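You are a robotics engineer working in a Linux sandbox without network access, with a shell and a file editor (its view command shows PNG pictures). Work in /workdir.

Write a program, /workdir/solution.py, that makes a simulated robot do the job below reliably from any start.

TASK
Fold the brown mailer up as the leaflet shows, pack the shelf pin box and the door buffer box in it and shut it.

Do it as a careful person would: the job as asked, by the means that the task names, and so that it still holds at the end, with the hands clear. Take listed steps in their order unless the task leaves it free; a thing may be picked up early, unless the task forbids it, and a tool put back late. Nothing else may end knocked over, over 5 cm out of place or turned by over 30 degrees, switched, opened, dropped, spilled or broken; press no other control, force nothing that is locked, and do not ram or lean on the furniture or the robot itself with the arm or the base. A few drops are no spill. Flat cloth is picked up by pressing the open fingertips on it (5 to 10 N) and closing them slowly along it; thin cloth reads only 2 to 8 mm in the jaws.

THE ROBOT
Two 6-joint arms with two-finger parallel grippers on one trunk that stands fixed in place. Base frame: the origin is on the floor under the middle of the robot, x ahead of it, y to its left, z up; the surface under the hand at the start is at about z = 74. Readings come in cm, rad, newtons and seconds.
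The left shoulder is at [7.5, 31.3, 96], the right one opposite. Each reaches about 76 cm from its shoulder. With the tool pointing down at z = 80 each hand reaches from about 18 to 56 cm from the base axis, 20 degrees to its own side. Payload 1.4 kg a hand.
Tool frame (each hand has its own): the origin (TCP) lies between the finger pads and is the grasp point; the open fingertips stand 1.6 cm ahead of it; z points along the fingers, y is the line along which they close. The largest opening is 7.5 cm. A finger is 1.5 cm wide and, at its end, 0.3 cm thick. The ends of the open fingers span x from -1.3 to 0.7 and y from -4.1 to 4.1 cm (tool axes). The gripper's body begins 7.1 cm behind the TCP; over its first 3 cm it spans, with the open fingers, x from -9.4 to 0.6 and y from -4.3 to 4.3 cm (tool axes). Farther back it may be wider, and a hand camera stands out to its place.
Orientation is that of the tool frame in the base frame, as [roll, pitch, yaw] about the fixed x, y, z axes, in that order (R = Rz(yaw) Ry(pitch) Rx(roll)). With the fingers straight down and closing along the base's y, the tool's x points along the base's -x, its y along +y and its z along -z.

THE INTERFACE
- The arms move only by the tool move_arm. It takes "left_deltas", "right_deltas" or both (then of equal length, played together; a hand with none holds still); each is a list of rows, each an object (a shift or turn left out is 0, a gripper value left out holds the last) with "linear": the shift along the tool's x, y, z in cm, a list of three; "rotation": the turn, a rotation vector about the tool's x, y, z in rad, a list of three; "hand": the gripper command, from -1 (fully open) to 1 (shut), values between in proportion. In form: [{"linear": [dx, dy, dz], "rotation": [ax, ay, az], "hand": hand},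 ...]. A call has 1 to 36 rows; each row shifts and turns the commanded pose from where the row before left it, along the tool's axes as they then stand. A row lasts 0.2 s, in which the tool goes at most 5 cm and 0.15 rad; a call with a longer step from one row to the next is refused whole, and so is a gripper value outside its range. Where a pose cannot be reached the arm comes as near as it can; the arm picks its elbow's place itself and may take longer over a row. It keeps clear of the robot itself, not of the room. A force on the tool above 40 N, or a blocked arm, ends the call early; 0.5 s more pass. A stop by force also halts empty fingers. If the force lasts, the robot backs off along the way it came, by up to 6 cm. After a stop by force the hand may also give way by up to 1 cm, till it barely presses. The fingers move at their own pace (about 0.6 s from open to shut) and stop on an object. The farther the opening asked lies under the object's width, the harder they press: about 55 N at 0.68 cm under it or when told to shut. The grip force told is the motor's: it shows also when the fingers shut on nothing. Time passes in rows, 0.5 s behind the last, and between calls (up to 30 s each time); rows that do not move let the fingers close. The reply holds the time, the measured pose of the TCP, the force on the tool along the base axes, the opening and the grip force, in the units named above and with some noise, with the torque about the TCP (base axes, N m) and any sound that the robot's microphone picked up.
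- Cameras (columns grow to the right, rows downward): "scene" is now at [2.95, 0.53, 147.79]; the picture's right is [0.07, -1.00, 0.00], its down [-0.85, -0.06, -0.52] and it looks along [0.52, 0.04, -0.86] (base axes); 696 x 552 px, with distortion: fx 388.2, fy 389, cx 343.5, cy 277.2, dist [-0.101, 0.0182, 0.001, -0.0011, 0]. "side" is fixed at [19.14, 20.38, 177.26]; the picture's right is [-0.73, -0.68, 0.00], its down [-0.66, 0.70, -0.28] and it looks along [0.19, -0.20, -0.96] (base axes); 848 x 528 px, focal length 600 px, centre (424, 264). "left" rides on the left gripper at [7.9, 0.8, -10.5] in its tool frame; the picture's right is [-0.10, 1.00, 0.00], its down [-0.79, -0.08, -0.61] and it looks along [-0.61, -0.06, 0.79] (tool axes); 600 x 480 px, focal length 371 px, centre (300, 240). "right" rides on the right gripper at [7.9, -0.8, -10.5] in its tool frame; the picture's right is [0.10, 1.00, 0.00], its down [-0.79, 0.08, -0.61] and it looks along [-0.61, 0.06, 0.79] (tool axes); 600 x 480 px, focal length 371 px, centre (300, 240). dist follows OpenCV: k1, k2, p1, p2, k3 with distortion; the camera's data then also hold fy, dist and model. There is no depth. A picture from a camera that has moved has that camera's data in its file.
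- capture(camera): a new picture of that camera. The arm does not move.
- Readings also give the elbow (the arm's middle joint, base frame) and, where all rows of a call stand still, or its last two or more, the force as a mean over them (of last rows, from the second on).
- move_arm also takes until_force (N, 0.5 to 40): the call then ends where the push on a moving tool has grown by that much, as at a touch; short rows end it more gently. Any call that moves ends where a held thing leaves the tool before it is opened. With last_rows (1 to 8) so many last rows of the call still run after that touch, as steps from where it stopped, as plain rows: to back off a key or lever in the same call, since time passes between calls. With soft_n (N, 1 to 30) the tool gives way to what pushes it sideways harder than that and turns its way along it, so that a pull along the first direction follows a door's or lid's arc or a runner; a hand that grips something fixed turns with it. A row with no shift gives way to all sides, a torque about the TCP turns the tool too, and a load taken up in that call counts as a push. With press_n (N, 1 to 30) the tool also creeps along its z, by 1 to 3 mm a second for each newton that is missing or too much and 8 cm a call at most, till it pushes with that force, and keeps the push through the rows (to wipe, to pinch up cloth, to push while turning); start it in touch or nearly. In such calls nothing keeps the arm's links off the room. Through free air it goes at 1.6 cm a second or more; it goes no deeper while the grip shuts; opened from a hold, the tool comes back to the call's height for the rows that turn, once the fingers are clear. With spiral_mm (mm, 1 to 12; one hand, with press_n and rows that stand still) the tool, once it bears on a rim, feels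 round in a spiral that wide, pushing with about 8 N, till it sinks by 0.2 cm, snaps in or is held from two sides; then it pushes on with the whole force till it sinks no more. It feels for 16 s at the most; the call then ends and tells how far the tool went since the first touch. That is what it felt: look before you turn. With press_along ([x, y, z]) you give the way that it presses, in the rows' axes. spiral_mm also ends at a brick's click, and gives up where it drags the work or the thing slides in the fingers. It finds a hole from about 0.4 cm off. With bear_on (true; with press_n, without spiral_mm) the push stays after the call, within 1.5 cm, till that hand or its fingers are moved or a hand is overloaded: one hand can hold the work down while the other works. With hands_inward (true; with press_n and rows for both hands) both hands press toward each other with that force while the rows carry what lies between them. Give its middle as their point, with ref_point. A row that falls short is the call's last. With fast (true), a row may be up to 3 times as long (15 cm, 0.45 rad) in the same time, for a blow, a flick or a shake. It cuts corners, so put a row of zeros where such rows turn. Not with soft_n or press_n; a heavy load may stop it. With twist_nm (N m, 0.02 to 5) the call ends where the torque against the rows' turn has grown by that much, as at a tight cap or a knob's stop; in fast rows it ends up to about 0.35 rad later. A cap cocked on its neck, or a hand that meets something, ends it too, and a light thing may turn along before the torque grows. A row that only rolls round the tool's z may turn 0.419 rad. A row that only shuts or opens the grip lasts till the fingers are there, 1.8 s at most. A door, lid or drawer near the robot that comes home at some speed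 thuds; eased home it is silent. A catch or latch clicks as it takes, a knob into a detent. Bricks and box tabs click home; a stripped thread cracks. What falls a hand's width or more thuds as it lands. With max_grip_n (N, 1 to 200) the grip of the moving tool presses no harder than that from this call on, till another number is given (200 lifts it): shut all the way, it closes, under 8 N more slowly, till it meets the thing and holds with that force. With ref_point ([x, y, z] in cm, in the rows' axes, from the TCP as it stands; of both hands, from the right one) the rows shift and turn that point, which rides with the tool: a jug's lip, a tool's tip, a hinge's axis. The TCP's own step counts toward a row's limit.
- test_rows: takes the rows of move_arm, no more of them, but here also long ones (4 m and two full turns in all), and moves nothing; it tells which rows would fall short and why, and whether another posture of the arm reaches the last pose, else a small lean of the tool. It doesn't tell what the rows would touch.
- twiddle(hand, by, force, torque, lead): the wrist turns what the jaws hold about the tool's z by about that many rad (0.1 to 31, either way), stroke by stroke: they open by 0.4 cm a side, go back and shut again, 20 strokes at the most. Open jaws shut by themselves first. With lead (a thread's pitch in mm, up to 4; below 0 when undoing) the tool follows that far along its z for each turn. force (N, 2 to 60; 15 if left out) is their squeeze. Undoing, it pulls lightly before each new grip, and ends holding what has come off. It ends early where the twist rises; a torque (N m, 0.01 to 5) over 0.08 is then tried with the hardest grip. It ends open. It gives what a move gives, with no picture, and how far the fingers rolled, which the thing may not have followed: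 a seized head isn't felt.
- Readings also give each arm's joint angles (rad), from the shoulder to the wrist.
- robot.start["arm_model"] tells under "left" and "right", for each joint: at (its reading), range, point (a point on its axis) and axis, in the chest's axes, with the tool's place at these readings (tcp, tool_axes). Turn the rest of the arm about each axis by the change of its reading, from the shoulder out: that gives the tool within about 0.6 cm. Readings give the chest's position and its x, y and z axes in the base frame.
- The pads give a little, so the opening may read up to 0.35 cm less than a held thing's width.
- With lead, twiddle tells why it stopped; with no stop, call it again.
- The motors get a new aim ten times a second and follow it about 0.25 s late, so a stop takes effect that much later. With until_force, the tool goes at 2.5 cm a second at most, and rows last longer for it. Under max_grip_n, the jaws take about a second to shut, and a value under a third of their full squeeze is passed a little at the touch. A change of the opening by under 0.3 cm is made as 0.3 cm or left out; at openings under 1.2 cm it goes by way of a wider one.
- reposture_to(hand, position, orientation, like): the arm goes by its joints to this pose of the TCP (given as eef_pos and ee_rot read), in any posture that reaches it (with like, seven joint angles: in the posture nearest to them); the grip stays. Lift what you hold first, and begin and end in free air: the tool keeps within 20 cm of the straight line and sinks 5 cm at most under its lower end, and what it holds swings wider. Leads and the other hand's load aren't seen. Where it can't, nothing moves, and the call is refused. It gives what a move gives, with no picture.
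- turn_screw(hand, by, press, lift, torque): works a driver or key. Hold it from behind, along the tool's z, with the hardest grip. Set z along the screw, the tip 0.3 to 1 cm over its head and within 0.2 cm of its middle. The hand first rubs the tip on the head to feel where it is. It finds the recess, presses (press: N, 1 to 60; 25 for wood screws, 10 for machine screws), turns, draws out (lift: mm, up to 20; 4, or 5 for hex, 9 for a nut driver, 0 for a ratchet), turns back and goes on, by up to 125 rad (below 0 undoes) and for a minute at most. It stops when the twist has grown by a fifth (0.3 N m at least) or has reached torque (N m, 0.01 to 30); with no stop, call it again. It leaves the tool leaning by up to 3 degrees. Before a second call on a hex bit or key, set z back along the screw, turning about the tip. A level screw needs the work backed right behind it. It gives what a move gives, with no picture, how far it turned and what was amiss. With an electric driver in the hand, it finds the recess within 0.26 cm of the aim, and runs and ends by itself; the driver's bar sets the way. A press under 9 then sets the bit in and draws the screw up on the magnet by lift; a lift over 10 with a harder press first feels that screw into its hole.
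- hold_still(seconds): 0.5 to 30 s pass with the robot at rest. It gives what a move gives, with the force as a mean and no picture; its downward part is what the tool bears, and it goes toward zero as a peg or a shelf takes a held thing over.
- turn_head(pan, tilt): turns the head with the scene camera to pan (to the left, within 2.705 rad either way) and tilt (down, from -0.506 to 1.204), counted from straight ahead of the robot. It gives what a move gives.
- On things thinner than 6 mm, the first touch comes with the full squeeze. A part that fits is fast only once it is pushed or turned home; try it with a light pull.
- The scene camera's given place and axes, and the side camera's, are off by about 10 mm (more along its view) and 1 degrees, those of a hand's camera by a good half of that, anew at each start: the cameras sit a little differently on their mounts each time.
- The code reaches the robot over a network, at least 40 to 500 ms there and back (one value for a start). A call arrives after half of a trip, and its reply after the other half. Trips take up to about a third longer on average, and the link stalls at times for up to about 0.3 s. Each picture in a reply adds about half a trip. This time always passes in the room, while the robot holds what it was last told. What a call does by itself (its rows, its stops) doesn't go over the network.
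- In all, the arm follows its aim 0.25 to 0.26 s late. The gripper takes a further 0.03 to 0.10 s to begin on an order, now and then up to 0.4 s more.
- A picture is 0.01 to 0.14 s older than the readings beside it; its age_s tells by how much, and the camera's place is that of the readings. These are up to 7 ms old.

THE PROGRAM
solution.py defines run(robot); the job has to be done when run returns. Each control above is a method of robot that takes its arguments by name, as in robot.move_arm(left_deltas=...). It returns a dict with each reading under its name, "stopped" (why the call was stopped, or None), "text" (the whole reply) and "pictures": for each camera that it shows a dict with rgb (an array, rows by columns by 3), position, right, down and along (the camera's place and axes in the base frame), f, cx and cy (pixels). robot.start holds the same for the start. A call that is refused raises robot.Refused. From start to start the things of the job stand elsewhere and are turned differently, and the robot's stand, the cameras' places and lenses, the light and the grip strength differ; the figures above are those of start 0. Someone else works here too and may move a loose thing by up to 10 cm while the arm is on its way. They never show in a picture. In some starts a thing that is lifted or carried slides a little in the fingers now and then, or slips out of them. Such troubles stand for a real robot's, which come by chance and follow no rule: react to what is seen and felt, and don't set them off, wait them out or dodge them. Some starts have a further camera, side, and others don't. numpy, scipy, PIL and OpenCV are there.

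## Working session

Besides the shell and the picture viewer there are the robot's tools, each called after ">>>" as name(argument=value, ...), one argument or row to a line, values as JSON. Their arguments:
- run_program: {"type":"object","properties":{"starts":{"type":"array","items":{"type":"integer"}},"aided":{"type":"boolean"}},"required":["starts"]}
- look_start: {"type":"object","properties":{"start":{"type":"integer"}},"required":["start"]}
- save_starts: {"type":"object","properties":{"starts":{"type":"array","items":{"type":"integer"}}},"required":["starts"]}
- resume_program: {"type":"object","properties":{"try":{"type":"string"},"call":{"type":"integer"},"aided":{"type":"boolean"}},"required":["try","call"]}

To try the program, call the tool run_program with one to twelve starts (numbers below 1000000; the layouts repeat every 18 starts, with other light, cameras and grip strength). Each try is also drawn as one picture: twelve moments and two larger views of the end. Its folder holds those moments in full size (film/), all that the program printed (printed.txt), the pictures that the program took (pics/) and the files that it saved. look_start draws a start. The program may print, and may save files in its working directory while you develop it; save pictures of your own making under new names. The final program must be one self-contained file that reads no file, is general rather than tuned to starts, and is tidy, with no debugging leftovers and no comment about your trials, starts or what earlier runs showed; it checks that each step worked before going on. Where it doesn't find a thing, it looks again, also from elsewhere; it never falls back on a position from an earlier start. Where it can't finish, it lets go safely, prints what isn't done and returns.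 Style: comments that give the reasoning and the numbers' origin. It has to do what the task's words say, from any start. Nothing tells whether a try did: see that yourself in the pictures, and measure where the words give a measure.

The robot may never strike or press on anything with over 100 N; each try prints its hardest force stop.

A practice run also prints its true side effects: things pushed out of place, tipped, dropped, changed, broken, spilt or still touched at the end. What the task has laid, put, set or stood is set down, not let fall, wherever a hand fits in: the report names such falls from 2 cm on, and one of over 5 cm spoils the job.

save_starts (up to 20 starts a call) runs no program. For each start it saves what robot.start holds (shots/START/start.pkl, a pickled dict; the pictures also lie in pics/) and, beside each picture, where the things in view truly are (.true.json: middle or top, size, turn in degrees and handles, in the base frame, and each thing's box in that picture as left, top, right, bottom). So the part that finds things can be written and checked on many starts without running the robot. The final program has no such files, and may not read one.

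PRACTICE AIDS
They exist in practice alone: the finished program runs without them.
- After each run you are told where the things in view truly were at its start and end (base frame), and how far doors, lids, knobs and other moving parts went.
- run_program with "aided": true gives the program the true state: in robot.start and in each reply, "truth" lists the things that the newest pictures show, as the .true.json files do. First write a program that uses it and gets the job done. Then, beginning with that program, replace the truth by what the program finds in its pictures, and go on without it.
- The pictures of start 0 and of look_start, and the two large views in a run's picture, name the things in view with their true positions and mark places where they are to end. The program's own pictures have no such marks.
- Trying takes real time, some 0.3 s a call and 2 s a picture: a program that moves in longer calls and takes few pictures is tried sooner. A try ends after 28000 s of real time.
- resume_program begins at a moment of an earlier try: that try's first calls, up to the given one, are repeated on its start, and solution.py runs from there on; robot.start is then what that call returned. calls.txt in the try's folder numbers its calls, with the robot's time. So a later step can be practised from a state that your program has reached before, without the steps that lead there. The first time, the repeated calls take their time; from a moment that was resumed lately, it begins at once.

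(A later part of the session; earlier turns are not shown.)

```bash
cd /workdir && grep -v "park<\|retreat\|LOOK\|wait\|lift_off" runs/087_start304/log.txt | sed 's/ d\[36.4.*//; s/T 4.*W0,19//' | cut -c1-130 | head -90; ls runs/087_start304/pics | grep png | tr '\n' ' '
```

```text
#256  l -20.0,0.3,8.5 e-0.0,-0.0,-0.3 F-1,-1,-3 g4.42 | 
#257  l -6.8,-2.7,8.7 e-0.0,-0.2,-0.1 F-2,-4,0 g4.42 | 
#258  l -6.7,-2.5,8.8 e0.1,0.0,0.1 F-2,-3,1 g7.00 | 
DROPPED -6.8 -2.5
STEP pack the shelf pin box #263 t683  s[39.1, 6.8, 75.2]179
  ITEM shelf ([40.6, 6.7, 76.2], 0, False) | s[39.1, 6.8, 75.2]179
#266 ease_in<pack l -7.1,-1.6,11.2 e-0.1,-0.4,-0.0 F-4,-3,1 g0.00 | s[39.1, 6.8, 75.2]179
#267 set_down<ease_in l -7.0,-1.3,2.2 e-0.1,-0.1,-0.0 F-1,-3,7 g0.00 | s[39.1, 6.8, 75.2]179
#268 slide<ease_in l -5.4,-0.3,2.1 e-1.1,-0.8,-0.1 F-6,-6,17 g0.00 | s[40.2, 5.5, 75.2]178
#269 slide<ease_in l -4.4,1.1,2.2 e-0.1,0.6,0.0 F2,0,14 g0.00 | s[41.2, 4.5, 75.2]178
  ITEM shelf ([42.5, 4.3, 76.2], 180, False) | s[41.2, 4.5, 75.2]178
#273 ease_in<pack l -6.6,-1.1,10.9 e-0.3,-0.2,-0.3 F-4,-4,0 g0.00 | s[41.2, 4.5, 75.2]178
   TEXT 274 stopped in row 30 (left hand): the force on the tool changed by as much as was asked; the commanded pose now lies on t
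#274 set_down<ease_in l -6.5,-1.1,2.3 e-0.0,-0.0,-0.0 F-1,-2,1 g0.00 | s[41.2, 4.5, 75.2]178
#275 slide<ease_in l -4.2,0.6,2.3 e0.1,0.1,0.1 F-6,-5,10 g0.00 | s[43.0, 2.4, 75.2]178
#276 slide<ease_in l -4.3,0.8,2.3 e0.0,0.3,0.1 F2,1,11 g0.00 | s[43.0, 2.4, 75.2]178
  ITEM shelf ([44.2, 2.3, 76.2], 180, False) | s[43.0, 2.4, 75.2]178
#281 ease_in<pack l -6.1,-1.5,11.4 e0.2,-0.6,0.2 F-4,-4,1 g0.00 | s[43.0, 2.4, 75.2]178
#282 set_down<ease_in l -6.2,-1.1,2.3 e0.2,-0.1,0.1 F-1,-1,3 g0.00 | s[43.0, 2.4, 75.2]178
#283 slide<ease_in l -4.4,0.3,2.3 e-0.1,-0.2,0.1 F-6,-7,11 g0.00 | s[43.9, 1.5, 75.2]179
#284 slide<ease_in l -4.3,0.5,2.4 e0.0,-0.0,0.2 F1,3,15 g0.00 | s[43.9, 1.5, 75.2]179
  ITEM shelf ([45.1, 1.4, 76.2], 179, False) | s[43.9, 1.5, 75.2]179
#288 ease_in<pack l -6.6,-1.2,11.2 e-0.4,-0.4,0.0 F-4,-4,-0 g0.00 | s[43.9, 1.5, 75.2]179
#289 set_down<ease_in l -5.9,-0.8,2.4 e0.3,0.0,0.2 F0,-0,5 g0.00 | s[43.9, 1.5, 75.2]179
#290 slide<ease_in l -4.6,0.0,2.3 e-0.3,-0.5,0.1 F-6,-6,13 g0.00 | s[44.7, 0.6, 75.2]179
#291 slide<ease_in l -4.1,0.7,2.5 e0.3,0.2,0.3 F2,1,15 g0.00 | s[45.0, 0.3, 75.2]179
Trouble while trying to pack the shelf pin box: the shelf pin box doesn't lie in its place in the mailer
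STEP pack the shelf pin box #295 t767  s[45.0, 0.3, 75.2]179
#297 hold_by_front<tow_mailer r 10.9,-6.7,21.5 e0.1,-0.1,-0.1 F0,-1,1 g4.00 | 
#299 pinch<hold_by_front r 11.0,-6.5,9.8 e0.2,0.1,0.3 F-1,-1,2 g4.00 | 
#300 pinch<hold_by_front r 6.3,-6.6,4.3 e-0.2,0.1,0.3 F2,-1,1 g4.00 | 
#301 shut<shut_on_card r 6.4,-6.7,4.2 e-0.1,-0.0,0.2 F2,2,2 g0.25 | 
#302 hold_by_front<tow_mailer r 6.3,-6.6,4.2 e-0.2,0.1,0.2 F1,1,16 g0.25 | 
#303 tow_mailer<put_mailer r 6.3,-5.6,4.2 e-0.2,1.1,0.2 F1,4,7 g0.25 |  tilt2
#304 let_go<tow_mailer r 6.4,-6.3,4.1 e-0.1,0.3,0.1 F-0,1,1 g2.97 | 
#305 let_go<tow_mailer r 11.5,-6.5,10.1 e0.1,0.1,-0.2 F-1,0,-3 g2.97 | 
  ITEM shelf ([41.2, 5.9, 76.2], 179, False) | s[40.2, 6.0, 75.2]179
#309 ease_in<pack l -5.7,-1.1,11.0 e0.3,-0.2,-0.2 F1,1,1 g0.00 | s[40.2, 6.0, 75.2]179
#310 set_down<ease_in l -5.7,-1.0,2.3 e0.3,-0.1,0.1 F-0,-1,6 g0.00 | s[40.2, 6.0, 75.2]179
#311 slide<ease_in l -5.6,-1.2,2.2 e-1.3,-1.7,-0.0 F-8,-9,19 g0.00 | s[40.2, 6.0, 75.2]179
#312 slide<ease_in l -3.6,1.5,2.3 e0.7,1.0,0.1 F1,3,13 g0.00 | s[42.3, 4.4, 75.2]179
  ITEM shelf ([43.3, 4.3, 76.2], 180, False) | s[42.3, 4.4, 75.2]179
END [] #316 t812  s[42.3, 4.4, 75.2]179
  ITEM shelf ([43.3, 4.3, 76.2], 0, False) | s[42.3, 4.4, 75.2]179
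#318  l -5.6,-0.6,10.6 e0.2,0.0,-0.2 F-2,-1,1 g5.96 | 
#319  l -5.3,-0.4,0.7 e0.6,0.2,-0.1 F-0,-0,1 g5.96 | 
#320 shut l -5.6,-0.6,0.4 e0.2,0.1,-0.4 F0,0,1 g4.45 | 
#322  l -5.7,-0.8,8.1 e0.1,-0.1,-0.7 F-1,-1,-3 g4.45 | 
#323  l -8.4,0.3,8.1 e0.1,0.0,-0.7 F3,4,0 g4.45 | 
#324  l -8.5,0.4,8.1 e0.0,0.1,-0.6 F2,5,-0 g7.06 | 
DROPPED -8.5 0.3
STEP pack the shelf pin box #329 t836  s[43.2, 2.6, 75.2]180 tilt180
#331 hold_by_front<tow_mailer r 11.1,-6.7,21.6 e0.3,-0.1,0.1 F-0,-1,-0 g4.00 | 
#332 pinch<hold_by_front r 11.1,-6.7,9.5 e0.2,-0.0,-0.0 F0,1,3 g4.00 | 
#333 pinch<hold_by_front r 6.5,-6.6,4.1 e-0.0,0.1,0.1 F2,-3,1 g4.00 | 
#334 shut<shut_on_card r 6.5,-6.7,4.1 e-0.0,-0.0,0.1 F0,0,1 g0.25 | 
#335 hold_by_front<tow_mailer r 6.5,-6.4,4.1 e-0.0,0.2,0.1 F1,-0,16 g0.25 | 
#336 tow_mailer<put_mailer r 6.6,-6.5,4.1 e0.1,0.2,0.1 F-1,4,0 g0.25 | 
#337 let_go<tow_mailer r 6.5,-6.7,4.1 e0.0,-0.1,0.1 F0,0,-0 g2.97 | 
#338 let_go<tow_mailer r 11.6,-6.7,10.1 e0.2,-0.1,-0.2 F-1,-0,-2 g2.97 | 
  ITEM shelf ([41.0, 3.4, 76.2], 0, True) | s[40.4, 3.5, 75.2]-180 tilt180
END [] #342 t857  s[40.4, 3.5, 75.2]-180 tilt180
  ITEM shelf ([41.0, 3.4, 76.2], 180, True) | s[40.4, 3.5, 75.2]-180 tilt180
#344  l -3.4,-0.3,10.4 e0.2,-0.2,-0.5 F-3,-4,0 g5.99 | 
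#345  l -3.3,-0.1,0.4 e0.3,0.0,-0.4 F-2,-1,2 g5.99 | 
#346 shut l -3.6,-0.1,0.3 e-0.0,0.0,-0.6 F-0,-1,1 g4.42 | 
#348  l -3.5,-0.0,8.0 e0.1,0.1,-0.8 F0,-0,-2 g4.42 | 
#349  l -10.4,0.3,8.0 e-0.1,-0.0,-0.7 F4,5,-1 g4.42 | 
#350  l -10.4,0.4,8.1 e-0.1,0.1,-0.6 F0,-1,-1 g7.00 | 
DROPPED -10.3 0.3
STEP pack the shelf pin box #355 t881  s[40.8, 10.5, 81.5]-179 tilt180
  ITEM shelf ([44.8, 11.3, 76.2], 180, True) | s[40.8, 10.5, 81.5]-179 tilt180
  ITEM shelf ([44.9, 11.4, 75.9], 180, True) | s[40.8, 10.5, 81.5]-179 tilt180
#359 hover<drag_item l -15.6,5.7,10.4 e-0.1,0.1,-0.6 F-1,-8,0 g0.00 | s[40.8, 10.5, 81.5]-179 tilt180
  ITEM shelf ([42.1, 5.3, 75.9], 180, False) | s[40.8, 10.5, 81.5]-179 tilt180
#361 hover<drag_item l -9.4,3.3,10.2 e-0.1,0.1,-0.8 F3,8,-0 g0.00 | s[40.6, 10.2, 81.5]-180 tilt180
  ITEM shelf ([41.8, 7.9, 75.9], 180, False) | s[40.6, 10.2, 81.5]-180 tilt180
#363 hover<drag_item l -11.8,2.9,10.3 e0.1,-0.1,-0.7 F0,5,-0 g0.00 | s[40.6, 10.2, 81.5]-180 tilt180
  ITEM shelf ([41.8, 6.7, 75.9], 180, False) | s[40.6, 10.2, 81.5]-180 tilt180
Trouble while trying to pack the shelf pin box: the shelf pin box is not where it was
STEP pack the shelf pin box #368 t894 T 40.3 -0.4 -91 f90 b90 l-46 E90,90,90,90 L90,90,89 R90,90,90 W-2,19 s[40.6, 10.2, 81.5]-180
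  ITEM shelf ([44.6, 11.0, 76.2], 180, True) | s[40.6, 10.2, 81.5]-180 tilt180
  ITEM shelf ([44.8, 11.1, 75.9], 179, True) | s[40.6, 10.2, 81.5]-180 tilt180
#372 hover<drag_item l -15.8,5.8,10.5 e-0.1,0.2,-0.4 F-0,-2,0 g0.00 | s[40.6, 10.2, 81.5]-180 tilt180
  ITEM shelf ([42.0, 5.1, 75.9], 179, False) | s[40.6, 10.2, 81.5]-180 tilt180
#374 hover<drag_item l -9.5,3.6,10.2 e-0.0,0.2,-0.7 F-1,-7,1 g0.00 | s[40.6, 10.2, 81.5]-180 tilt180
  ITEM shelf ([41.7, 8.0, 75.9], 180, False) | s[40.6, 10.2, 81.5]-180 tilt180
#376 hover<drag_item l -12.2,3.2,10.3 e0.1,0.1,-0.6 F2,8,-0 g0.00 | s[40.6, 10.2, 81.5]-180 tilt180
  ITEM shelf ([41.8, 6.7, 75.9], 180, False) | s[40.6, 10.2, 81.5]-180 tilt180
Trouble while trying to pack the shelf pin box: the shelf pin box is not where it was
310_scene.png 311_scene.png 318_scene.png 326_scene.png 333_scene.png 340_scene.png 342_scene.png 353_scene.png 354_scene.png 361_scene.png 363_scene.png 376_scene.png 386_scene.png 387_scene.png 389_scene.png 402_scene.png 403_scene.png 404_scene.png 406_left.png 408_left.png 410_left.png 415_scene.png 416_scene.png 417_scene.png 419_left.png 421_left.png 423_left.png 428_scene.png 429_scene.png 430_scene.png 432_left.png 434_left.png 436_left.png 441_scene.png 
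```

```bash
cd /workdir && ls && wc -l src/*.py && cat mk.sh && cat src/c5_pack.py
```

```text
__pycache__
chk.py
dev.py
dry.py
ed.py
ev.py
exp
kin.py
l.sh
last.sh
lg.sh
lib0.py
mk.sh
mont.py
old
pics
reach.py
rect.py
runs
shots
side.sh
solution.py
src
start0
sum.sh
t1.py
t10.py
t11.py
t12.py
t13.py
t14.py
t15.py
t16.py
t17.py
t18.py
t19.py
t2.py
t20.py
t21.py
t22.py
t23.py
t24.py
t3.py
t4.py
t5.py
t6.py
t7.py
t8.py
t9.py
t_insp.py
t_insp2.py
t_insp3.py
t_link.py
t_reach.py
t_reach2.py
tab.py
v
  111 src/a_geom.py
  158 src/b1_vision.py
   67 src/b2_arm.py
  224 src/b3_rig.py
  143 src/b4_find.py
   61 src/b5_things.py
  165 src/c1_job.py
  174 src/c2_place.py
  213 src/c3_walls.py
  217 src/c4_sides.py
   87 src/c5_pack.py
  141 src/c6_lid.py
   38 src/d_run.py
 1799 total
#!/bin/bash
# dev build: src + dev helpers + experiment file [run number, call to resume from]
cd /workdir; cat src/*.py exp/devlib.py "$1" > solution.py
if [ -n "$2" ]; then python3 - "$2" "$3" >> solution.py <<'X'
import sys,glob,pickle
d=sorted(glob.glob('/workdir/runs/%03d_*'%int(sys.argv[1])))
d=[x for x in d if len(sys.argv[1].split())==1][-1] if len(d)==1 else [x for x in d if x.endswith('start'+__import__('os').environ['S'])][0]
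S=pickle.load(open(d+'/state.pkl','rb')); n=int(sys.argv[2])
print('RESUME_CALL=%d\nRESUME_STATE=%r'%(n,S[n])); print(d,file=sys.stderr)
X
fi
python3 -m py_compile solution.py


# ---------------------------------------------------------------- packing

ITEM_GRIP = 10      # N; the boxes are light cartons
SLOT = 4.0          # x of an item's middle: lying lengthwise, they leave 2 cm to the lid's wings and 3 between them


def lies_inside(job, seen, margin=0):
    x, y, _ = job.local(seen.top)
    return abs(x) < HALF_X + margin and abs(y) < HALF_Y + margin


def half_extent(job, name, seen):
    return np.abs(turn(UP, seen.yaw - job.shape["yaw"])) @ ITEMS[name][0] / 2


def lies_clear(job, name, seen):
    """The wings' edges come down at x = 8.5 on either side, and the tuck's edge at y = -6."""
    (x, y, _), half = job.local(seen.top), half_extent(job, name, seen)
    return lies_inside(job, seen) and abs(x) + half[0] < 8.2 and y - half[1] > -5.7


def set_down(job, hand, pose):
    """Goes down toward the pose till the hand, or what it holds, rests on something."""
    with suppress(Stopped):
        job.rig.move(hand, pose, step=0.3, until_force=9)


def carry_in(job, hand, name):
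    rig, s, (_, width, height) = job.rig, SIGN[hand], ITEMS[name][0]
    low = 0.55      # of the fingertips over what the item lies on
    lean = 12       # toward the camera, which keeps the fingers' broad side off the back wall

    def grasp(seen):
        """Across the width. Of the two ways round, the one with the camera nearer the shoulder is in the wrist's range."""
        x, y, _ = rig.arms[hand].points[0] - seen.top
        home = np.degrees(np.arctan2(y, x))
        camera = turn(UP, home + wrap(seen.yaw - home, 180))[:, 0]
        return Pose(seen.top - (height - low) * UP, axes(-cos(lean) * UP - sin(lean) * camera, camera), OPEN)

    pose = hover(job, hand, name, put_aside(job, name, 22), grasp)
    rig.move(hand, pose.shifted(2.5 * UP))
    rig.move(hand, pose, step=0.25, until_force=13)
    if abs(rig.shut(hand, pose.but(gap=0), ITEM_GRIP) - width) > 0.6:
        raise Trouble(f"the fingers don't hold the {name} across its width")
    inside = job.pose((s * SLOT, 0.3, CARD + low), leaning(hand, 0, lean), -ALONG_Y)
    beside, over = job.shifted(inside, 16 * s, 0, 3), (WALL + 1.6) * UP
    try:
        rig.move(hand, pose.but(gap=0).shifted(3 * UP))
        rig.travel(**{hand: beside})
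        rig.move(hand, job.shifted(inside, 13 * s, 0, 0).shifted(over), inside.shifted(over))
        rig.move(hand, inside.shifted(UP), step=1.5)
    except Trouble:
        if rig.opening(hand) > width - 0.6:
            set_down(job, hand, rig.goal[hand].but(gap=0).shifted((TABLE + low - rig.goal[hand].tip[2]) * UP))
        raise
    rig.move(hand, inside, inside.shifted(-0.1 * UP), step=0.3)
    job.let_go(hand, width + 1.2, 11)


def ease_in(job, hand, name, seen):
    """A fingertip on its top takes an item that has slipped to its place."""
    def on_top(x, y):
        return job.pose((x, y, CARD + ITEMS[name][0][2]), leaning(hand, 0, 20), -ALONG_Y)

    x, y, _ = job.local(seen.top)
    begin, end = on_top(x, np.clip(y, -3, 3)), on_top(SIGN[hand] * (6.6 - half_extent(job, name, seen)[0]), 0.5)
    job.rig.travel(**{hand: begin.shifted(9 * UP)})
    set_down(job, hand, begin)
    slide(job, {hand: np.linspace(job.rig.pose(hand).tip, end.tip, 5)}, {hand: [end.rot] * 5}, 8)


def pack(job, name):
    hand = job.hand_for[name]
    put_mailer(job, box_x(job), 1.4, lid=8)
    view = job.rig.look("scene")
    for _ in range(4):
        seen = find_item(view, name, TABLE + CARD)
        if seen and lies_clear(job, name, seen):
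            return
        if seen and lies_inside(job, seen):
            ease_in(job, hand, name, seen)
        else:
            carry_in(job, hand, name)
        view = job.look(lid=8)
    raise Trouble(f"the {name} doesn't lie in its place in the mailer")
```

```bash
cd /workdir && cat src/c1_job.py src/c2_place.py
```

```text
# ---------------------------------------------------------------- the job's state, and moves that many steps use

ALONG_X, ALONG_Y = vec(1, 0, 0), vec(0, 1, 0)
OTHER = {"left": "right", "right": "left"}
PARKED = {hand: Pose((22, -46 * SIGN[hand], 99), DOWN, OPEN) for hand in HANDS}     # out of the head's view
FINGER = 0.3        # thickness at the end
FULL_GRIP = 200     # lifts the limit on the grip


def leaning(hand, outward, forward=0):
    """The fingers' direction when the hand leans to its own side, and points forward from below it."""
    return vec(-SIGN[hand] * sin(outward), cos(outward) * sin(forward), -cos(outward) * cos(forward))


def best_fit(view, fits):
    """Of (shape, share) pairs. The first is the one expected, and wins where the picture hardly tells them apart."""
    return max(fits, key=lambda fit: card_covered(view, fit[0]) + 100 * fit[1] + 8 * (fit is fits[0]))


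class Job:
    """The robot and the mailer as last seen. Points and directions are in the mailer frame."""

    def __init__(self, rig):
        self.rig = rig
        self.shape = {}
        self.far_limit = None       # the x that the flat blank must keep short of
        self.hand_for = {}          # item -> hand

    def pose(self, tip, fingers, camera, gap=0.0, push=(0, 0, 0), twist=(0, 0, 0), panel="base", **creases):
        """A hand's pose, given on a panel; creases are angles that differ from those seen."""
        rot, shift = placements({**self.shape, **creases})[panel]
        return Pose(rot @ tip + shift, rot @ axes(vec(*fingers), vec(*camera)), gap, rot @ push, rot @ twist)

    def frame(self, panel, **creases):
        """(R, t) that takes a point of the flat blank to the mailer frame."""
        rot, shift = placements({**self.shape, **creases, "x": 0, "y": 0, "yaw": 0})[panel]
        return rot, shift - TABLE * UP

    def shifted(self, pose, *by):
        return pose.shifted(turn(UP, self.shape["yaw"]) @ by)

    def local(self, point):
        rot, shift = placements(self.shape)["base"]
        return rot.T @ (point - shift)

    def tip(self, hand):
        return self.local(self.rig.pose(hand).tip)

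    def park(self):
        away = {hand: pose for hand, pose in PARKED.items() if self.rig.goal[hand].rows_to(pose, 1) > 1}
        if away:
            self.rig.travel(**away)

    def look(self, guesses=({},), **loose):
        """Parks, and finds the mailer again. Returns the picture.

        guesses are the ways that it may stand folded, and loose tells how unsure a crease is."""
        self.park()
        found, enough = None, 0.42      # a right fit has some 0.7 of its outline on an edge
        for within, spin, pan in ((4, 12, 0), (16, 48, 0), (25, 180, 0.25), (25, 180, -0.25)):
            if pan:
                self.rig.turn_head(pan)
            view = self.rig.look("scene")
            if pan:
                self.rig.turn_head(0)
            yaws = self.shape["yaw"] + np.arange(-spin, spin + 1, 4)
            fits = [refine_mailer([view], search_mailer(view, {**self.shape, **guess}, yaws, within), loose) for guess in guesses]
            shape, share = best_fit(view, fits)
            if share > enough:
                found, enough = (shape, view), share + 0.03
            if share > 0.58:
                break
        if not found:
            raise Trouble("the mailer's outline is not as expected")
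        self.shape, view = found
        return view

    def inspect(self, hand, x, z, guesses):
        """Measures creases that the head can't see by the mailer's outline in the picture of a hand beside it."""
        self.rig.travel(**{OTHER[hand]: PARKED[OTHER[hand]]})
        self.rig.travel(**{hand: self.pose((SIGN[hand] * x, 0, z), -UP, SIGN[hand] * ALONG_X, OPEN)})
        view, loose = self.rig.look(hand), dict.fromkeys(guesses[0], 12)
        fits = [refine_mailer([view], {**self.shape, **guess}, loose, (40, 24, 12, 6, 4)) for guess in guesses]
        # A fit that has run far from its guess has caught on some other edge.
        near = [fit for fit, guess in zip(fits, guesses) if all(abs(fit[0][c] - guess[c]) < 25 for c in guess)]
        shape, _ = best_fit(view, near or fits)
        self.shape.update({crease: shape[crease] for crease in loose})

    def press(self, poses, force):
        """Sets fingertips down from above. Returns how much higher than thought each met something."""
        self.rig.travel(**{hand: pose.shifted(9 * UP) for hand, pose in poses.items()})
        self.rig.move_together({hand: [pose.shifted(1.2 * UP)] for hand, pose in poses.items()})
        self.rig.move_together({hand: [pose, pose.but(push=-force * UP)] for hand, pose in poses.items()}, step=0.4)
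        return {hand: self.rig.pose(hand).tip[2] - pose.tip[2] for hand, pose in poses.items()}

    def lift_off(self, *hands):
        eased = {hand: self.rig.goal[hand].eased() for hand in hands}
        self.rig.move_together({hand: [pose, pose.shifted(UP), pose.shifted(9 * UP)] for hand, pose in eased.items()})

    def shut_on_card(self, hand, pose, force):
        self.rig.shut(hand, pose.but(gap=0), force)
        self.still_holds(hand)

    def still_holds(self, hand):
        """The jaws read about 0.22 cm on card, and 0 on nothing."""
        if self.rig.opening(hand) < 0.1:
            raise Trouble(f"there is no card between the {hand} hand's fingers")

    def pinch(self, hand, pose, force, back=7):
        """Comes in along the open fingers and takes a panel by its faces."""
        self.rig.travel(**{hand: pose.back(back)})
        self.rig.move(hand, pose, step=1.5)
        self.shut_on_card(hand, pose, force)

    def let_go(self, hand, gap=3, back=8):
        """Opens the jaws a little and draws them off along the fingers."""
        free = self.rig.goal[hand].eased()
        self.rig.move(hand, free, *[free.but(gap=gap)] * 4)
        self.rig.move(hand, free.but(gap=gap).back(back), max_grip_n=FULL_GRIP)

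    def retreat(self):
        """After trouble: both hands give up what they hold or press on, and draw back."""
        for hand in HANDS:
            if self.rig.goal[hand].rows_to(PARKED[hand], 1) > 1:
                self.rig.goal[hand] = pose = self.rig.pose(hand)
                for move in (lambda: self.let_go(hand, min(pose.gap + 2.5, OPEN), 6),
                             lambda: self.rig.move(hand, self.rig.goal[hand].shifted(5 * UP)),
                             lambda: self.rig.travel(**{hand: PARKED[hand]})):
                    with suppress(Trouble):
                        move()


def survey(job):
    """Finds the blank and the leaflet, and calibrates arms and cameras on the blank."""
    rig = job.rig
    job.park()
    rig.mounts["scene"] = np.zeros(6)
    for pan in (0, 0.25, -0.25):
        rig.turn_head(pan)
        scene = rig.look("scene")
        shape = search_mailer(scene, {"x": 42, "y": 0, "yaw": 0}, np.arange(-180, 180, 5), 45)
        shape, error, share = refine_blank(scene, shape)
        if share > 0.6:     # a right fit has some 0.9 of the outline on an edge
            break
    else:
        raise Trouble("the flat blank is not in sight")
    rig.mounts["scene"] = error
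    rot, shift = placements(shape)["base"]
    views = {hand: [] for hand in HANDS}
    for hand in HANDS:
        for pose in viewing_poses(rig, hand, shift + 4 * rot[:, 1]):
            rig.travel(**{hand: pose})
            views[hand].append(rig.look(hand))
        job.park()
    scene = rig.look("scene")
    rig.turn_head(0)
    again, share = refine_mailer([scene], shape)
    if share < 0.5 or np.abs(mailer_edges(again) - mailer_edges(shape)).max() > 1:
        raise Trouble("the blank moved while it was being looked at")
    job.shape = calibrate(rig, scene, views, again)
    # Without sight of the leaflet, only the room that the blank takes up now is known to be free.
    leaflet, reach = find_leaflet(job.look()), mailer_edges(job.shape)[..., 0].max()
    job.far_limit = reach if leaflet is None else max(leaflet - 1.5, reach)


# ---------------------------------------------------------------- sliding things over the table

TABLE_FRICTION = 0.55
MIDDLE = vec(0, 7, 0)       # of the flat blank


def slide(job, tips, rots, force):
    """Fingertips that bear on something take it along their ways, and lift off."""
    rig, ways = job.rig, {}
    for hand, way in tips.items():
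        onward = [TABLE_FRICTION * d / (np.linalg.norm(d) + 1e-6) for d in np.gradient(way, axis=0)]
        ways[hand] = [Pose(tip, rot, push=force * (d - UP)) for tip, rot, d in zip(way, rots[hand], onward)]
    rig.move_together(ways, step=0.8)
    # The soft arms trail behind, so they are sent on by what is missing.
    missing = {hand: (way[-1] - rig.pose(hand).tip) * [1, 1, 0] for hand, way in tips.items()}
    rig.move_together({hand: [rig.goal[hand].shifted(by), rig.goal[hand].but(push=-force * UP)]
                       for hand, by in missing.items()}, step=0.4)
    job.lift_off(*tips)


def places_toward(job, target):
    """The mailer's way to target in small steps. It turns about its middle and keeps short of the leaflet."""
    begin, end = (vec(s["x"], s["y"], 0) + turn(UP, s["yaw"]) @ MIDDLE for s in (job.shape, target))
    spin = wrap(target["yaw"] - job.shape["yaw"])
    for t in np.linspace(0, 1, int(max(np.linalg.norm(end - begin) / 1.5, abs(spin) / 4)) + 3):
        yaw = job.shape["yaw"] + t * spin
        x, y, _ = begin + t * (end - begin) - turn(UP, yaw) @ MIDDLE
        place = {"x": x, "y": y, "yaw": yaw}
        if "back" not in job.shape and t > 0:
            place["x"] -= max(0, mailer_edges(place)[..., 0].max() - job.far_limit)
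        yield place


def drag_mailer(job, target):
    """Two fingertips take the mailer toward target, as far as their reach allows.

    A stiff panel rubs with its corners, so the tips have to stand far apart to turn it."""
    spots = [(14, -4.5), (14, 4.5), (21, -4), (21, 4)]
    if "back" not in job.shape:
        spots += [(8, -10), (14, -9), (8, -4), (8, 4), (14, 9), (7, 16), (12.5, 20), (7, 23), (6, 29)]
    spots = np.array([(s * x, y, CARD) for x, y in spots for s in (-1, 1)])
    places = list(places_toward(job, target))
    tips = np.array([spots @ turn(UP, p["yaw"]).T + vec(p["x"], p["y"], TABLE) for p in places])
    # Nearer than x = 28 a hand's camera would meet the deck. Leaning apart, the hands need 13 cm between their tips.
    left, right = ((tips[..., 0] > 28) & (np.linalg.norm((tips - job.rig.arms[h].points[0])[..., :2], axis=2) < 46) for h in HANDS)
    usable = np.cumprod(left[:, :, None] & right[:, None, :] & (tips[:, :, None, 1] - tips[:, None, :, 1] > 12.5), 0).sum(0)
    apart = np.linalg.norm(spots[:, None] - spots, axis=2)
    pair = np.unravel_index(np.argmax((usable - 1) * np.minimum(apart, 30) ** 2 + apart), usable.shape)
    count = usable[pair]
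    if count < 2:
        raise Trouble("the mailer lies where the hands can't both bear on it")
    ways = {hand: tips[:count, spot] for hand, spot in zip(HANDS, pair)}
    rots = {hand: turn(ALONG_X, 14 * SIGN[hand]) @ DOWN for hand in HANDS}
    higher = job.press({hand: Pose(way[0], rots[hand]) for hand, way in ways.items()}, 11)
    slide(job, {hand: way + higher[hand] * UP for hand, way in ways.items()}, {hand: [rots[hand]] * count for hand in HANDS}, 11)
    job.shape.update(places[count - 1])


def on_front(job, hand, gap=0, **creases):
    """Leaning well to its side, the hand is out of the lid's way."""
    s = SIGN[hand]
    return job.pose((s * 6.5, -HALF_Y - 3.85, CARD / 2), (-s * sin(38), cos(38), 0), s * ALONG_X, gap, panel="front", **creases)


def hold_by_front(job, hand):
    """Grips the front wall of the box and bears down."""
    job.rig.travel(**{hand: on_front(job, hand, 4).back(7).shifted(12 * UP)})
    job.pinch(hand, on_front(job, hand, 4), FULL_GRIP)
    job.rig.move(hand, on_front(job, hand).but(push=-12 * UP))


def tow_mailer(job, target):
    """Once a side has locked the front wall, one hand takes the box along by that wall."""
    hand, way = "left" if job.shape["y"] > 0 else "right", []
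    hold_by_front(job, hand)
    for place in list(places_toward(job, target)):
        job.shape.update(place)
        way.append(on_front(job, hand).but(push=-2 * UP))
    job.rig.move(hand, *way, step=0.8)
    job.let_go(hand)


def put_mailer(job, x, slack=1.0, guesses=({},), **loose):
    """Brings the mailer square in front of the robot, its base's middle at x, and looks that it is there."""
    for _ in range(10):
        job.look(guesses, **loose)
        if max(abs(job.shape["x"] - x) / 1.3, abs(job.shape["y"]) / 2.5, abs(wrap(job.shape["yaw"] + 90)) / 4) < slack:
            return
        shift = tow_mailer if job.shape.get("right outer", 0) > 80 else drag_mailer
        shift(job, {"x": x, "y": 0, "yaw": -90})
    raise Trouble("the mailer doesn't follow the hands")


def sight_item(job, name):
    """Looks for an item with the head, and failing that with each hand from above its side of the table."""
    rig = job.rig
    job.park()
    seen = find_item(rig.look("scene"), name)
    for hand, x, side in product(HANDS, (30, 45), (38, 15)):
        if seen:
            break
        rig.travel(**{hand: Pose((x, -SIGN[hand] * side, 100), axes(vec(0.3 * (x > 40), 0, -1), vec(0, -SIGN[hand], 0)), OPEN)})
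        seen = find_item(rig.look(hand), name)
        job.park()
    if not seen:
        raise Trouble(f"the {name} is not in sight")
    return seen


def hover(job, hand, name, seen, pose_for, floor=TABLE):
    """Follows the item with the hand's camera till it lies where the hand is aimed. Returns the pose on it."""
    for _ in range(3):
        job.rig.travel(**{hand: pose_for(seen).back(10)})
        before, seen = seen, find_item(job.rig.look(hand), name, floor)
        if not seen:
            break
        if seen.whole and np.linalg.norm(seen.top - before.top) < 2.5:
            return pose_for(seen)
    raise Trouble(f"the {name} is not where it was")


def drag_item(job, hand, name, seen, stations):
    """One fingertip on its top takes an item through the stations (x, y)."""
    rig, foot = job.rig, job.rig.arms[hand].points[0]

    def stance(tip):
        """Leaning by 28 degrees the hand is soft enough to keep a light push. Far out it
        has to lean away from the shoulder; near the deck its camera has to turn aside."""
        out = (tip - foot) * [1, 1, 0]
        lean = max(2 * (np.linalg.norm(out) - 43), 0)
        near = np.interp(tip[0], [26, 32], [1, 0])
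        sideways = SIGN[hand] * np.interp(np.linalg.norm(out), [20, 28, 45, 57], [0, 28, 28, 0])
        fingers = sin(lean) * unit(out) + sin(sideways) * np.cross(UP, unit(out)) - cos(lean) * UP - 0.2 * near * ALONG_X
        return axes(fingers, turn(UP, 90 * near * SIGN[hand]) @ -ALONG_X)

    def on_top(sighting):
        length = turn(UP, wrap(sighting.yaw, 180))[:, 0]
        tip = sighting.top + length * np.clip(24 - sighting.top[0], 0, 2)
        return Pose(tip, stance(tip))

    pose = hover(job, hand, name, seen, on_top)
    rig.move(hand, pose.shifted(1.2 * UP))
    rig.move(hand, pose, pose.but(push=-10 * UP), step=0.4)
    height = rig.pose(hand).tip[2]
    if height < pose.tip[2] - 0.8:
        raise Trouble(f"the fingertip missed the {name}")
    corners = [vec(*point, height) for point in [pose.tip[:2]] + stations]
    way = np.vstack([np.linspace(a, b, int(np.linalg.norm(b - a) / 1.5) + 2)[1:] for a, b in zip(corners, corners[1:])])
    way = np.vstack([corners[0], way])
    slide(job, {hand: way}, {hand: [stance(tip) for tip in way]}, 9)


def put_aside(job, name, least):
    """Sees to it that an item lies at least that far to its side, where an upright hand can take it."""
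    hand = job.hand_for[name]
    side = -SIGN[hand]
    for _ in range(4):
        seen = sight_item(job, name)
        x, y, _ = seen.top
        if side * y > least and x > 31.5 and np.linalg.norm((seen.top - job.rig.arms[hand].points[0])[:2]) < 44:
            return seen
        # Outward first, which leads away from the mailer.
        drag_item(job, hand, name, seen, [(max(x, 26), side * max(side * y, min(side * y + 6, 42))), (37, side * 41)])
    raise Trouble(f"the {name} doesn't follow the fingertip")


def make_room(job):
    """The hands work low over the table as far as 33 cm to either side."""
    from_left = sorted(ITEMS, key=lambda name: -sight_item(job, name).top[1])
    job.hand_for = dict(zip(from_left, HANDS))
    for name in ITEMS:
        put_aside(job, name, 36.5)
```

```bash
cd /workdir && cat src/c6_lid.py src/d_run.py src/b5_things.py && cat exp/all.py exp/k.py
```

```text
# ---------------------------------------------------------------- the lid

def crease_wing(job, hand):
    """Twists a wing up, then squeezes it flat on the lid, so that it stays at about a right angle."""
    rig, s, wing = job.rig, SIGN[hand], f"{hand} wing"

    def fingers(lid):
        slant = np.interp(lid, [-45, -10, 20], [12, 27, 38])
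        return -s * cos(slant), -sin(slant), 0

    def at(lid, angle, gap=0):
        return job.pose((s * 13.3, 21.3, CARD / 2), fingers(lid), -ALONG_Y, gap, panel=wing, lid=lid, **{wing: angle})

    def astride(x, front, rear):
        return job.pose((s * (WING_X + x), 21.0, (front + rear) / 2), fingers(0), -ALONG_Y, front - rear, panel="lid", lid=0)

    put_mailer(job, box_x(job), 1.8, [{}, {"lid": 0, wing: 55}], lid=8)
    hold_by_front(job, OTHER[hand])
    lid, angle = job.shape["lid"], job.shape.get(wing, 0)
    job.pinch(hand, at(lid, angle, 5.5).but(rot=at(lid, max(angle, 30)).rot), 25, 5)
    # A lid that still leans back has to be bent past upright, to stand upright afterward.
    farthest = 24 if lid < -15 else 10
    rig.move(hand, *[at(*a) for a in (((lid + farthest) / 2, 30), (farthest, 35), (10, 60), (0, 90), (-8, 118), (0, 88), (0, 62))], step=1)
    job.let_go(hand, 3.5)
    job.shape.update({"lid": 0, wing: 58})
    # The front finger meets the wing well out from its crease; nearer in, it would drag the lid forward and slide off.
    rig.move(hand, astride(8, 3.2, -3.6))
    rig.move(hand, astride(4, 3.2, -3.6), astride(-0.7, 3.4, -3.0), step=0.7)
    rig.move(hand, astride(-1.5, 3.0, -0.2), astride(-3, 2.2, -0.2), step=0.5)
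    if rig.shut(hand, astride(-3, 0.4, 0.4), 30) < 1.4 * CARD:
        raise Trouble(f"the {wing} is not folded flat between the fingers")
    rig.wait(1)
    rig.move(hand, astride(-3, 2.4, -0.6), astride(0, 3, -1), astride(7, 3, -1), max_grip_n=FULL_GRIP)
    job.shape[wing] = 98
    job.let_go(OTHER[hand])


def crease_tuck(job):
    """Bends the tuck only as far as it must go to get in, as its spring is what keeps the lid shut."""
    rig = job.rig

    def at(lid, tuck, gap=0):
        return job.pose((6, 29.3, CARD / 2), (-sin(25), -cos(25), 0), ALONG_X, gap, panel="tuck", lid=lid, tuck=tuck)

    put_mailer(job, box_x(job), 2.2, [{"tuck": tuck} for tuck in (0, 30, 55)], lid=8)
    hold_by_front(job, "left")
    lid, tuck = job.shape["lid"], job.shape["tuck"]
    job.pinch("right", at(lid, tuck, 6).but(rot=at(max(lid, 15 - tuck), tuck).rot), 30, 5)
    rig.move("right", *[at(*a) for a in ((12, tuck), (5, max(tuck, 30)), (-25, 75), (-50, 115), (-20, 85), (8, 56))], step=1)
    job.still_holds("right")
    job.let_go("left")
    # The lid is left upright, ready to be pressed down.
    rig.move("right", at(25, 45), at(5, 56), step=1)
    job.let_go("right", 3.5, 5)
    job.shape.update(lid=2, tuck=55)


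def lower_lid(job):
    """Bears down on the corner between lid and tuck. Pushed from behind, the light box would slide."""
    rig, half = job.rig, 1.7

    def at(lid):
        rot, shift = job.frame("lid", lid=lid)
        corner = rot @ vec(0, TUCK_Y, 0) + shift
        # One finger rests on the tuck at first, the other on the lid later on.
        forward = np.interp(lid, [0, 50], [18, 0])
        slope = min(64 + lid - 90 - forward, 90 - lid + forward)
        return job.pose(corner - half * np.tan(np.radians(slope)) * UP, leaning("right", 20, forward), ALONG_X, 2 * half)

    first = max(job.shape["lid"], 5)
    rig.travel(right=at(first).shifted(4 * UP))
    rig.move("right", at(first), step=0.6)
    rig.move("right", *[at(lid) for lid in (10, 20, 30, 40, 50, 60, 70, 78, 85) if lid > first], step=0.5)
    rig.wait(20)
    rig.move("right", *[at(lid) for lid in (78, 70, 60, 50)], at(50).shifted(4 * UP), step=0.7)
    job.shape["lid"] = 52


def tuck_in(job):
    """One hand backs the box, and one fingertip of the other steers the tuck inside the front wall.

    The tip has to push toward the lid's hinge, and holds by friction only once the lid is down to 65
    degrees. From there it lets the lid rise again while it bends the tuck, whose edge would else meet the wall."""
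    rig, depth, forward, gap = job.rig, 3.3, 18, 6

    def at(lid, tuck, loaded=True):
        rot, shift = job.frame("tuck", lid=lid, tuck=tuck)
        tip = rot @ vec(0.6, TUCK_Y + depth, 0) + shift
        # A crease that has been bent before is elastic, with 0.5 N cm a degree, and rubs with 5 N cm.
        moments = vec(0.5 * (lid - 52), min(5 + 0.5 * (tuck - 55), YIELD["tuck"])) * loaded
        levers = np.array([tip - vec(0, HALF_Y, WALL), depth * rot[:, 1]])
        push = np.linalg.solve(levers[:, :0:-1] * [-1, 1], moments)
        across = vec(0, cos(forward), sin(forward))
        return job.pose(tip + across * gap / 2, leaning("right", 28, forward), ALONG_X, gap, (0, *push))

    stop = job.pose((0, HALF_Y + 0.55, 4.5), leaning("left", 51, -8), -ALONG_X)
    rig.travel(right=at(45, 55, False).shifted(3 * UP))
    rig.move("right", *[at(lid, 55, False) for lid in (45, 55, 64)], step=0.6)
    rig.travel(left=job.shifted(stop, -2, 1.2, 6))
    rig.move("left", job.shifted(stop, 0, 1.2, 0), stop, step=1.2)
    way = [at(*a) for a in ((64, 62), (63, 72), (57, 85), (52, 100), (52, 116), (61, 117), (69, 109))]
    rig.move_together({"right": way, "left": [stop.but(push=-pose.push * [1, 1, 0]) for pose in way]}, step=0.3)
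    free = job.shifted(at(69, 102, False), 0, -1.2, 0.3)
    rig.move_together({"right": [free], "left": [job.shifted(stop, 0, 0.7, 0)]}, step=0.5)
    job.lift_off(*HANDS)
    job.shape.update(lid=73, tuck=102)


def inspect_lid(job):
    job.look()
    likely = (job.shape["lid"], job.shape["tuck"]), (0, 55), (25, 55), (52, 55), (72, 102), (90, 90)
    job.inspect("right", 17, 20, [{"lid": lid, "tuck": tuck} for lid, tuck in likely])
    return job.shape["lid"]


def shut_lid(job):
    """A lid whose tuck is outside springs back to about 52 degrees; with the tuck inside it stays where it was put."""
    if job.shape["lid"] < 40:
        put_mailer(job, box_x(job), 2.2, lid=8)
        lower_lid(job)
    if inspect_lid(job) < 40:
        raise Trouble("the lid stands up again")
    if job.shape["lid"] < 64:
        tuck_in(job)
        if inspect_lid(job) < 64:
            raise Trouble("the tuck didn't get inside the front wall")
    tip = job.pose((0, -4.5, WALL + 2 * CARD), leaning("right", 20), ALONG_X)
    job.rig.travel(right=tip.shifted(8 * UP))
    job.rig.move("right", tip, tip.but(push=-11 * UP), step=0.4)
    # On a shut lid the tip ends 0.1 to 0.6 cm under its goal.
    proud = job.rig.pose("right").tip[2] - tip.tip[2]
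    job.lift_off("right")
    if proud > 0.6:
        raise Trouble("something under the lid keeps it up")
    job.shape.update(lid=90, tuck=90)
    job.rig.wait(5)
    if inspect_lid(job) < 83:
        raise Trouble("the lid doesn't stay down")
    job.park()


# ---------------------------------------------------------------- the job

STEPS = [
    ("find the blank", survey),
    ("move the two small boxes out of the way", make_room),
    ("fold up the back wall", fold_back_wall),
    ("fold up the front wall", fold_front_wall),
    *[(f"fold in the {hand} ears", partial(fold_ears, hand=hand)) for hand in HANDS[::-1]],
    ("set the front wall upright", right_front_wall),
    *[(f"fold the {hand} side over and click it home", partial(fold_side, hand=hand)) for hand in HANDS[::-1]],
    ("seat the tabs", seat_tabs),
    *[(f"pack the {name}", partial(pack, name=name)) for name in ITEMS],
    *[(f"fold in the lid's {hand} wing", partial(crease_wing, hand=hand)) for hand in HANDS],
    ("fold in the lid's tuck", crease_tuck),
    ("shut the lid", shut_lid),
]


def work(job, steps, tries=4):
    """Does the steps in order, each again if it ran into trouble. Returns those that are left undone."""
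    for number, (what, step) in enumerate(steps):
        for _ in range(tries):
            try:
                step(job)
                break
            except (Trouble, job.rig.robot.Refused) as trouble:
                print(f"Trouble while trying to {what}: {trouble}")
                job.retreat()
        else:
            return [what for what, _ in steps[number:]]
    return []


def run(robot):
    undone = work(Job(Rig(robot)), STEPS)
    print("Not done: " + "; ".join(undone) if undone else "The mailer is folded, packed and shut.")


# ---------------------------------------------------------------- finding the other things

# Length, width and height, and two contrasts of red, green and blue that the colour has to show.
ITEMS = {
    "shelf pin box": ((7.0, 4.5, 1.9), ((-1, 1, 0), (-1, 0, 1))),           # teal
    "door buffer box": ((7.5, 5.0, 1.8), ((1.5, -1.5, 0), (0, -1, 1))),     # purple
}
FAINT = 0.06        # the contrast that is left where a glossy top mirrors the light


class Sighting:
    """The middle of an item's top, the yaw of its length, and whether all of it showed."""

    def __init__(self, top, yaw, whole):
        self.top, self.yaw, self.whole = top, yaw, whole


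def find_item(view, name, floor=TABLE):
    """The item as the picture shows it, lying on floor, or None."""
    (length, width, height), contrasts = ITEMS[name]
    light = np.log(cv2.GaussianBlur(view.rgb, (0, 0), 0.8) + 14)
    tint = (light @ np.float32(contrasts).T).min(2)
    # Closing bridges the white lettering.
    coloured = cv2.morphologyEx((tint > FAINT).astype(np.uint8), cv2.MORPH_CLOSE, np.ones((3, 3)))
    _, labels = cv2.connectedComponents(coloured)
    plane = GRID + (floor - TABLE + height / 2) * UP
    on_table = (np.abs(GRID[..., 1]) < 60) & (GRID[..., 0] > 8) & (GRID[..., 0] < 80)
    uv = view.project(plane).astype(np.float32)
    found = cv2.remap(labels.astype(np.float32), uv[..., 0], uv[..., 1], cv2.INTER_NEAREST).astype(int) * on_table
    size = np.bincount(found.ravel()) * CELL ** 2 / (length * width)
    strength = np.bincount(found.ravel(), sample(tint, uv).ravel() - FAINT) * (size > 0.25) * (size < 3)
    strength[0] = 0
    if strength.max() <= 0:
        return None
    blob = labels == strength.argmax()
    blob &= tint > 0.55 * np.percentile(tint[blob], 35)
    outline = np.zeros(blob.shape, np.uint8)
    fill_hull(outline, np.argwhere(blob)[:, ::-1], 255)
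    # The footprint is what the outline covers both at the item's foot and at its top.
    patch = plane[found == strength.argmax()].mean(0) + np.stack(np.meshgrid(*[np.arange(-8, 8, 0.05)] * 2, [0]), -1)[:, :, 0]
    inside = np.all([sample(outline, view.project(patch + dz * UP)) > 127 for dz in (-height / 2, height / 2)], 0)
    if inside.sum() < 10:
        return None
    middle, sides, yaw = cv2.minAreaRect(patch[inside][:, :2].astype(np.float32))
    whole = abs(max(sides) - length) < 1 and abs(min(sides) - width) < 0.8
    return Sighting(vec(*middle, floor + height), yaw + 90 * (sides[0] < sides[1]), whole)


def find_leaflet(view):
    """The x at which the white leaflet's foot begins, behind the place of work, or None."""
    uv = view.project(GRID)
    white, seen = sample(view.rgb.min(2), uv), sample(view.hidden, uv, 1) == 0
    x, side = GRID[..., 0], np.abs(GRID[..., 1])
    table = np.median(white[seen & (x > 28) & (x < 58) & (side < 50)])
    behind = seen & (x > 45) & (side < 20)
    bright = behind & (white > max(1.2 * table, (table + np.percentile(white[behind], 95)) / 2))
    # Opening drops the specks of paint on the table.
    bright = cv2.morphologyEx(bright.astype(np.uint8), cv2.MORPH_OPEN, np.ones((2, 9))) > 0
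    return x[bright].min() if bright.sum() * CELL ** 2 > 100 else None
def run(robot): steps(resume(robot))
def run(robot):
    job=resume(robot); rig=job.rig; name='shelf pin box'
    for k,(x,y) in enumerate(((-6.8,-2.5),(-8.5,0.3),(-10.3,0.3),(-12,0.3))):
        if k:
            seen=find_item(job.look(lid=8),name,TABLE+CARD); a,b,_=job.local(seen.top)
            d=wrap(seen.yaw-job.shape['yaw']-90,180); R=turn(UP,d)
            p=job.pose((a,b,CARD+.55),R@leaning('left',0,12),R@-ALONG_Y,6)
            rig.travel(left=p.shifted(10*UP)); rig.move('left',p,step=1); rig.shut('left',p.but(gap=0),10); rig.move('left',p.but(gap=0).shifted(8*UP))
        else: rig.move('left',rig.goal['left'].shifted(4*UP))
        p=job.pose((x,y,8.75),leaning('left',0,12),-ALONG_Y); rig.move('left',p); rig.move('left',*[p.but(gap=7)]*5); job.retreat()
        print('DROPPED',x,y); steps(job,10,11)
```

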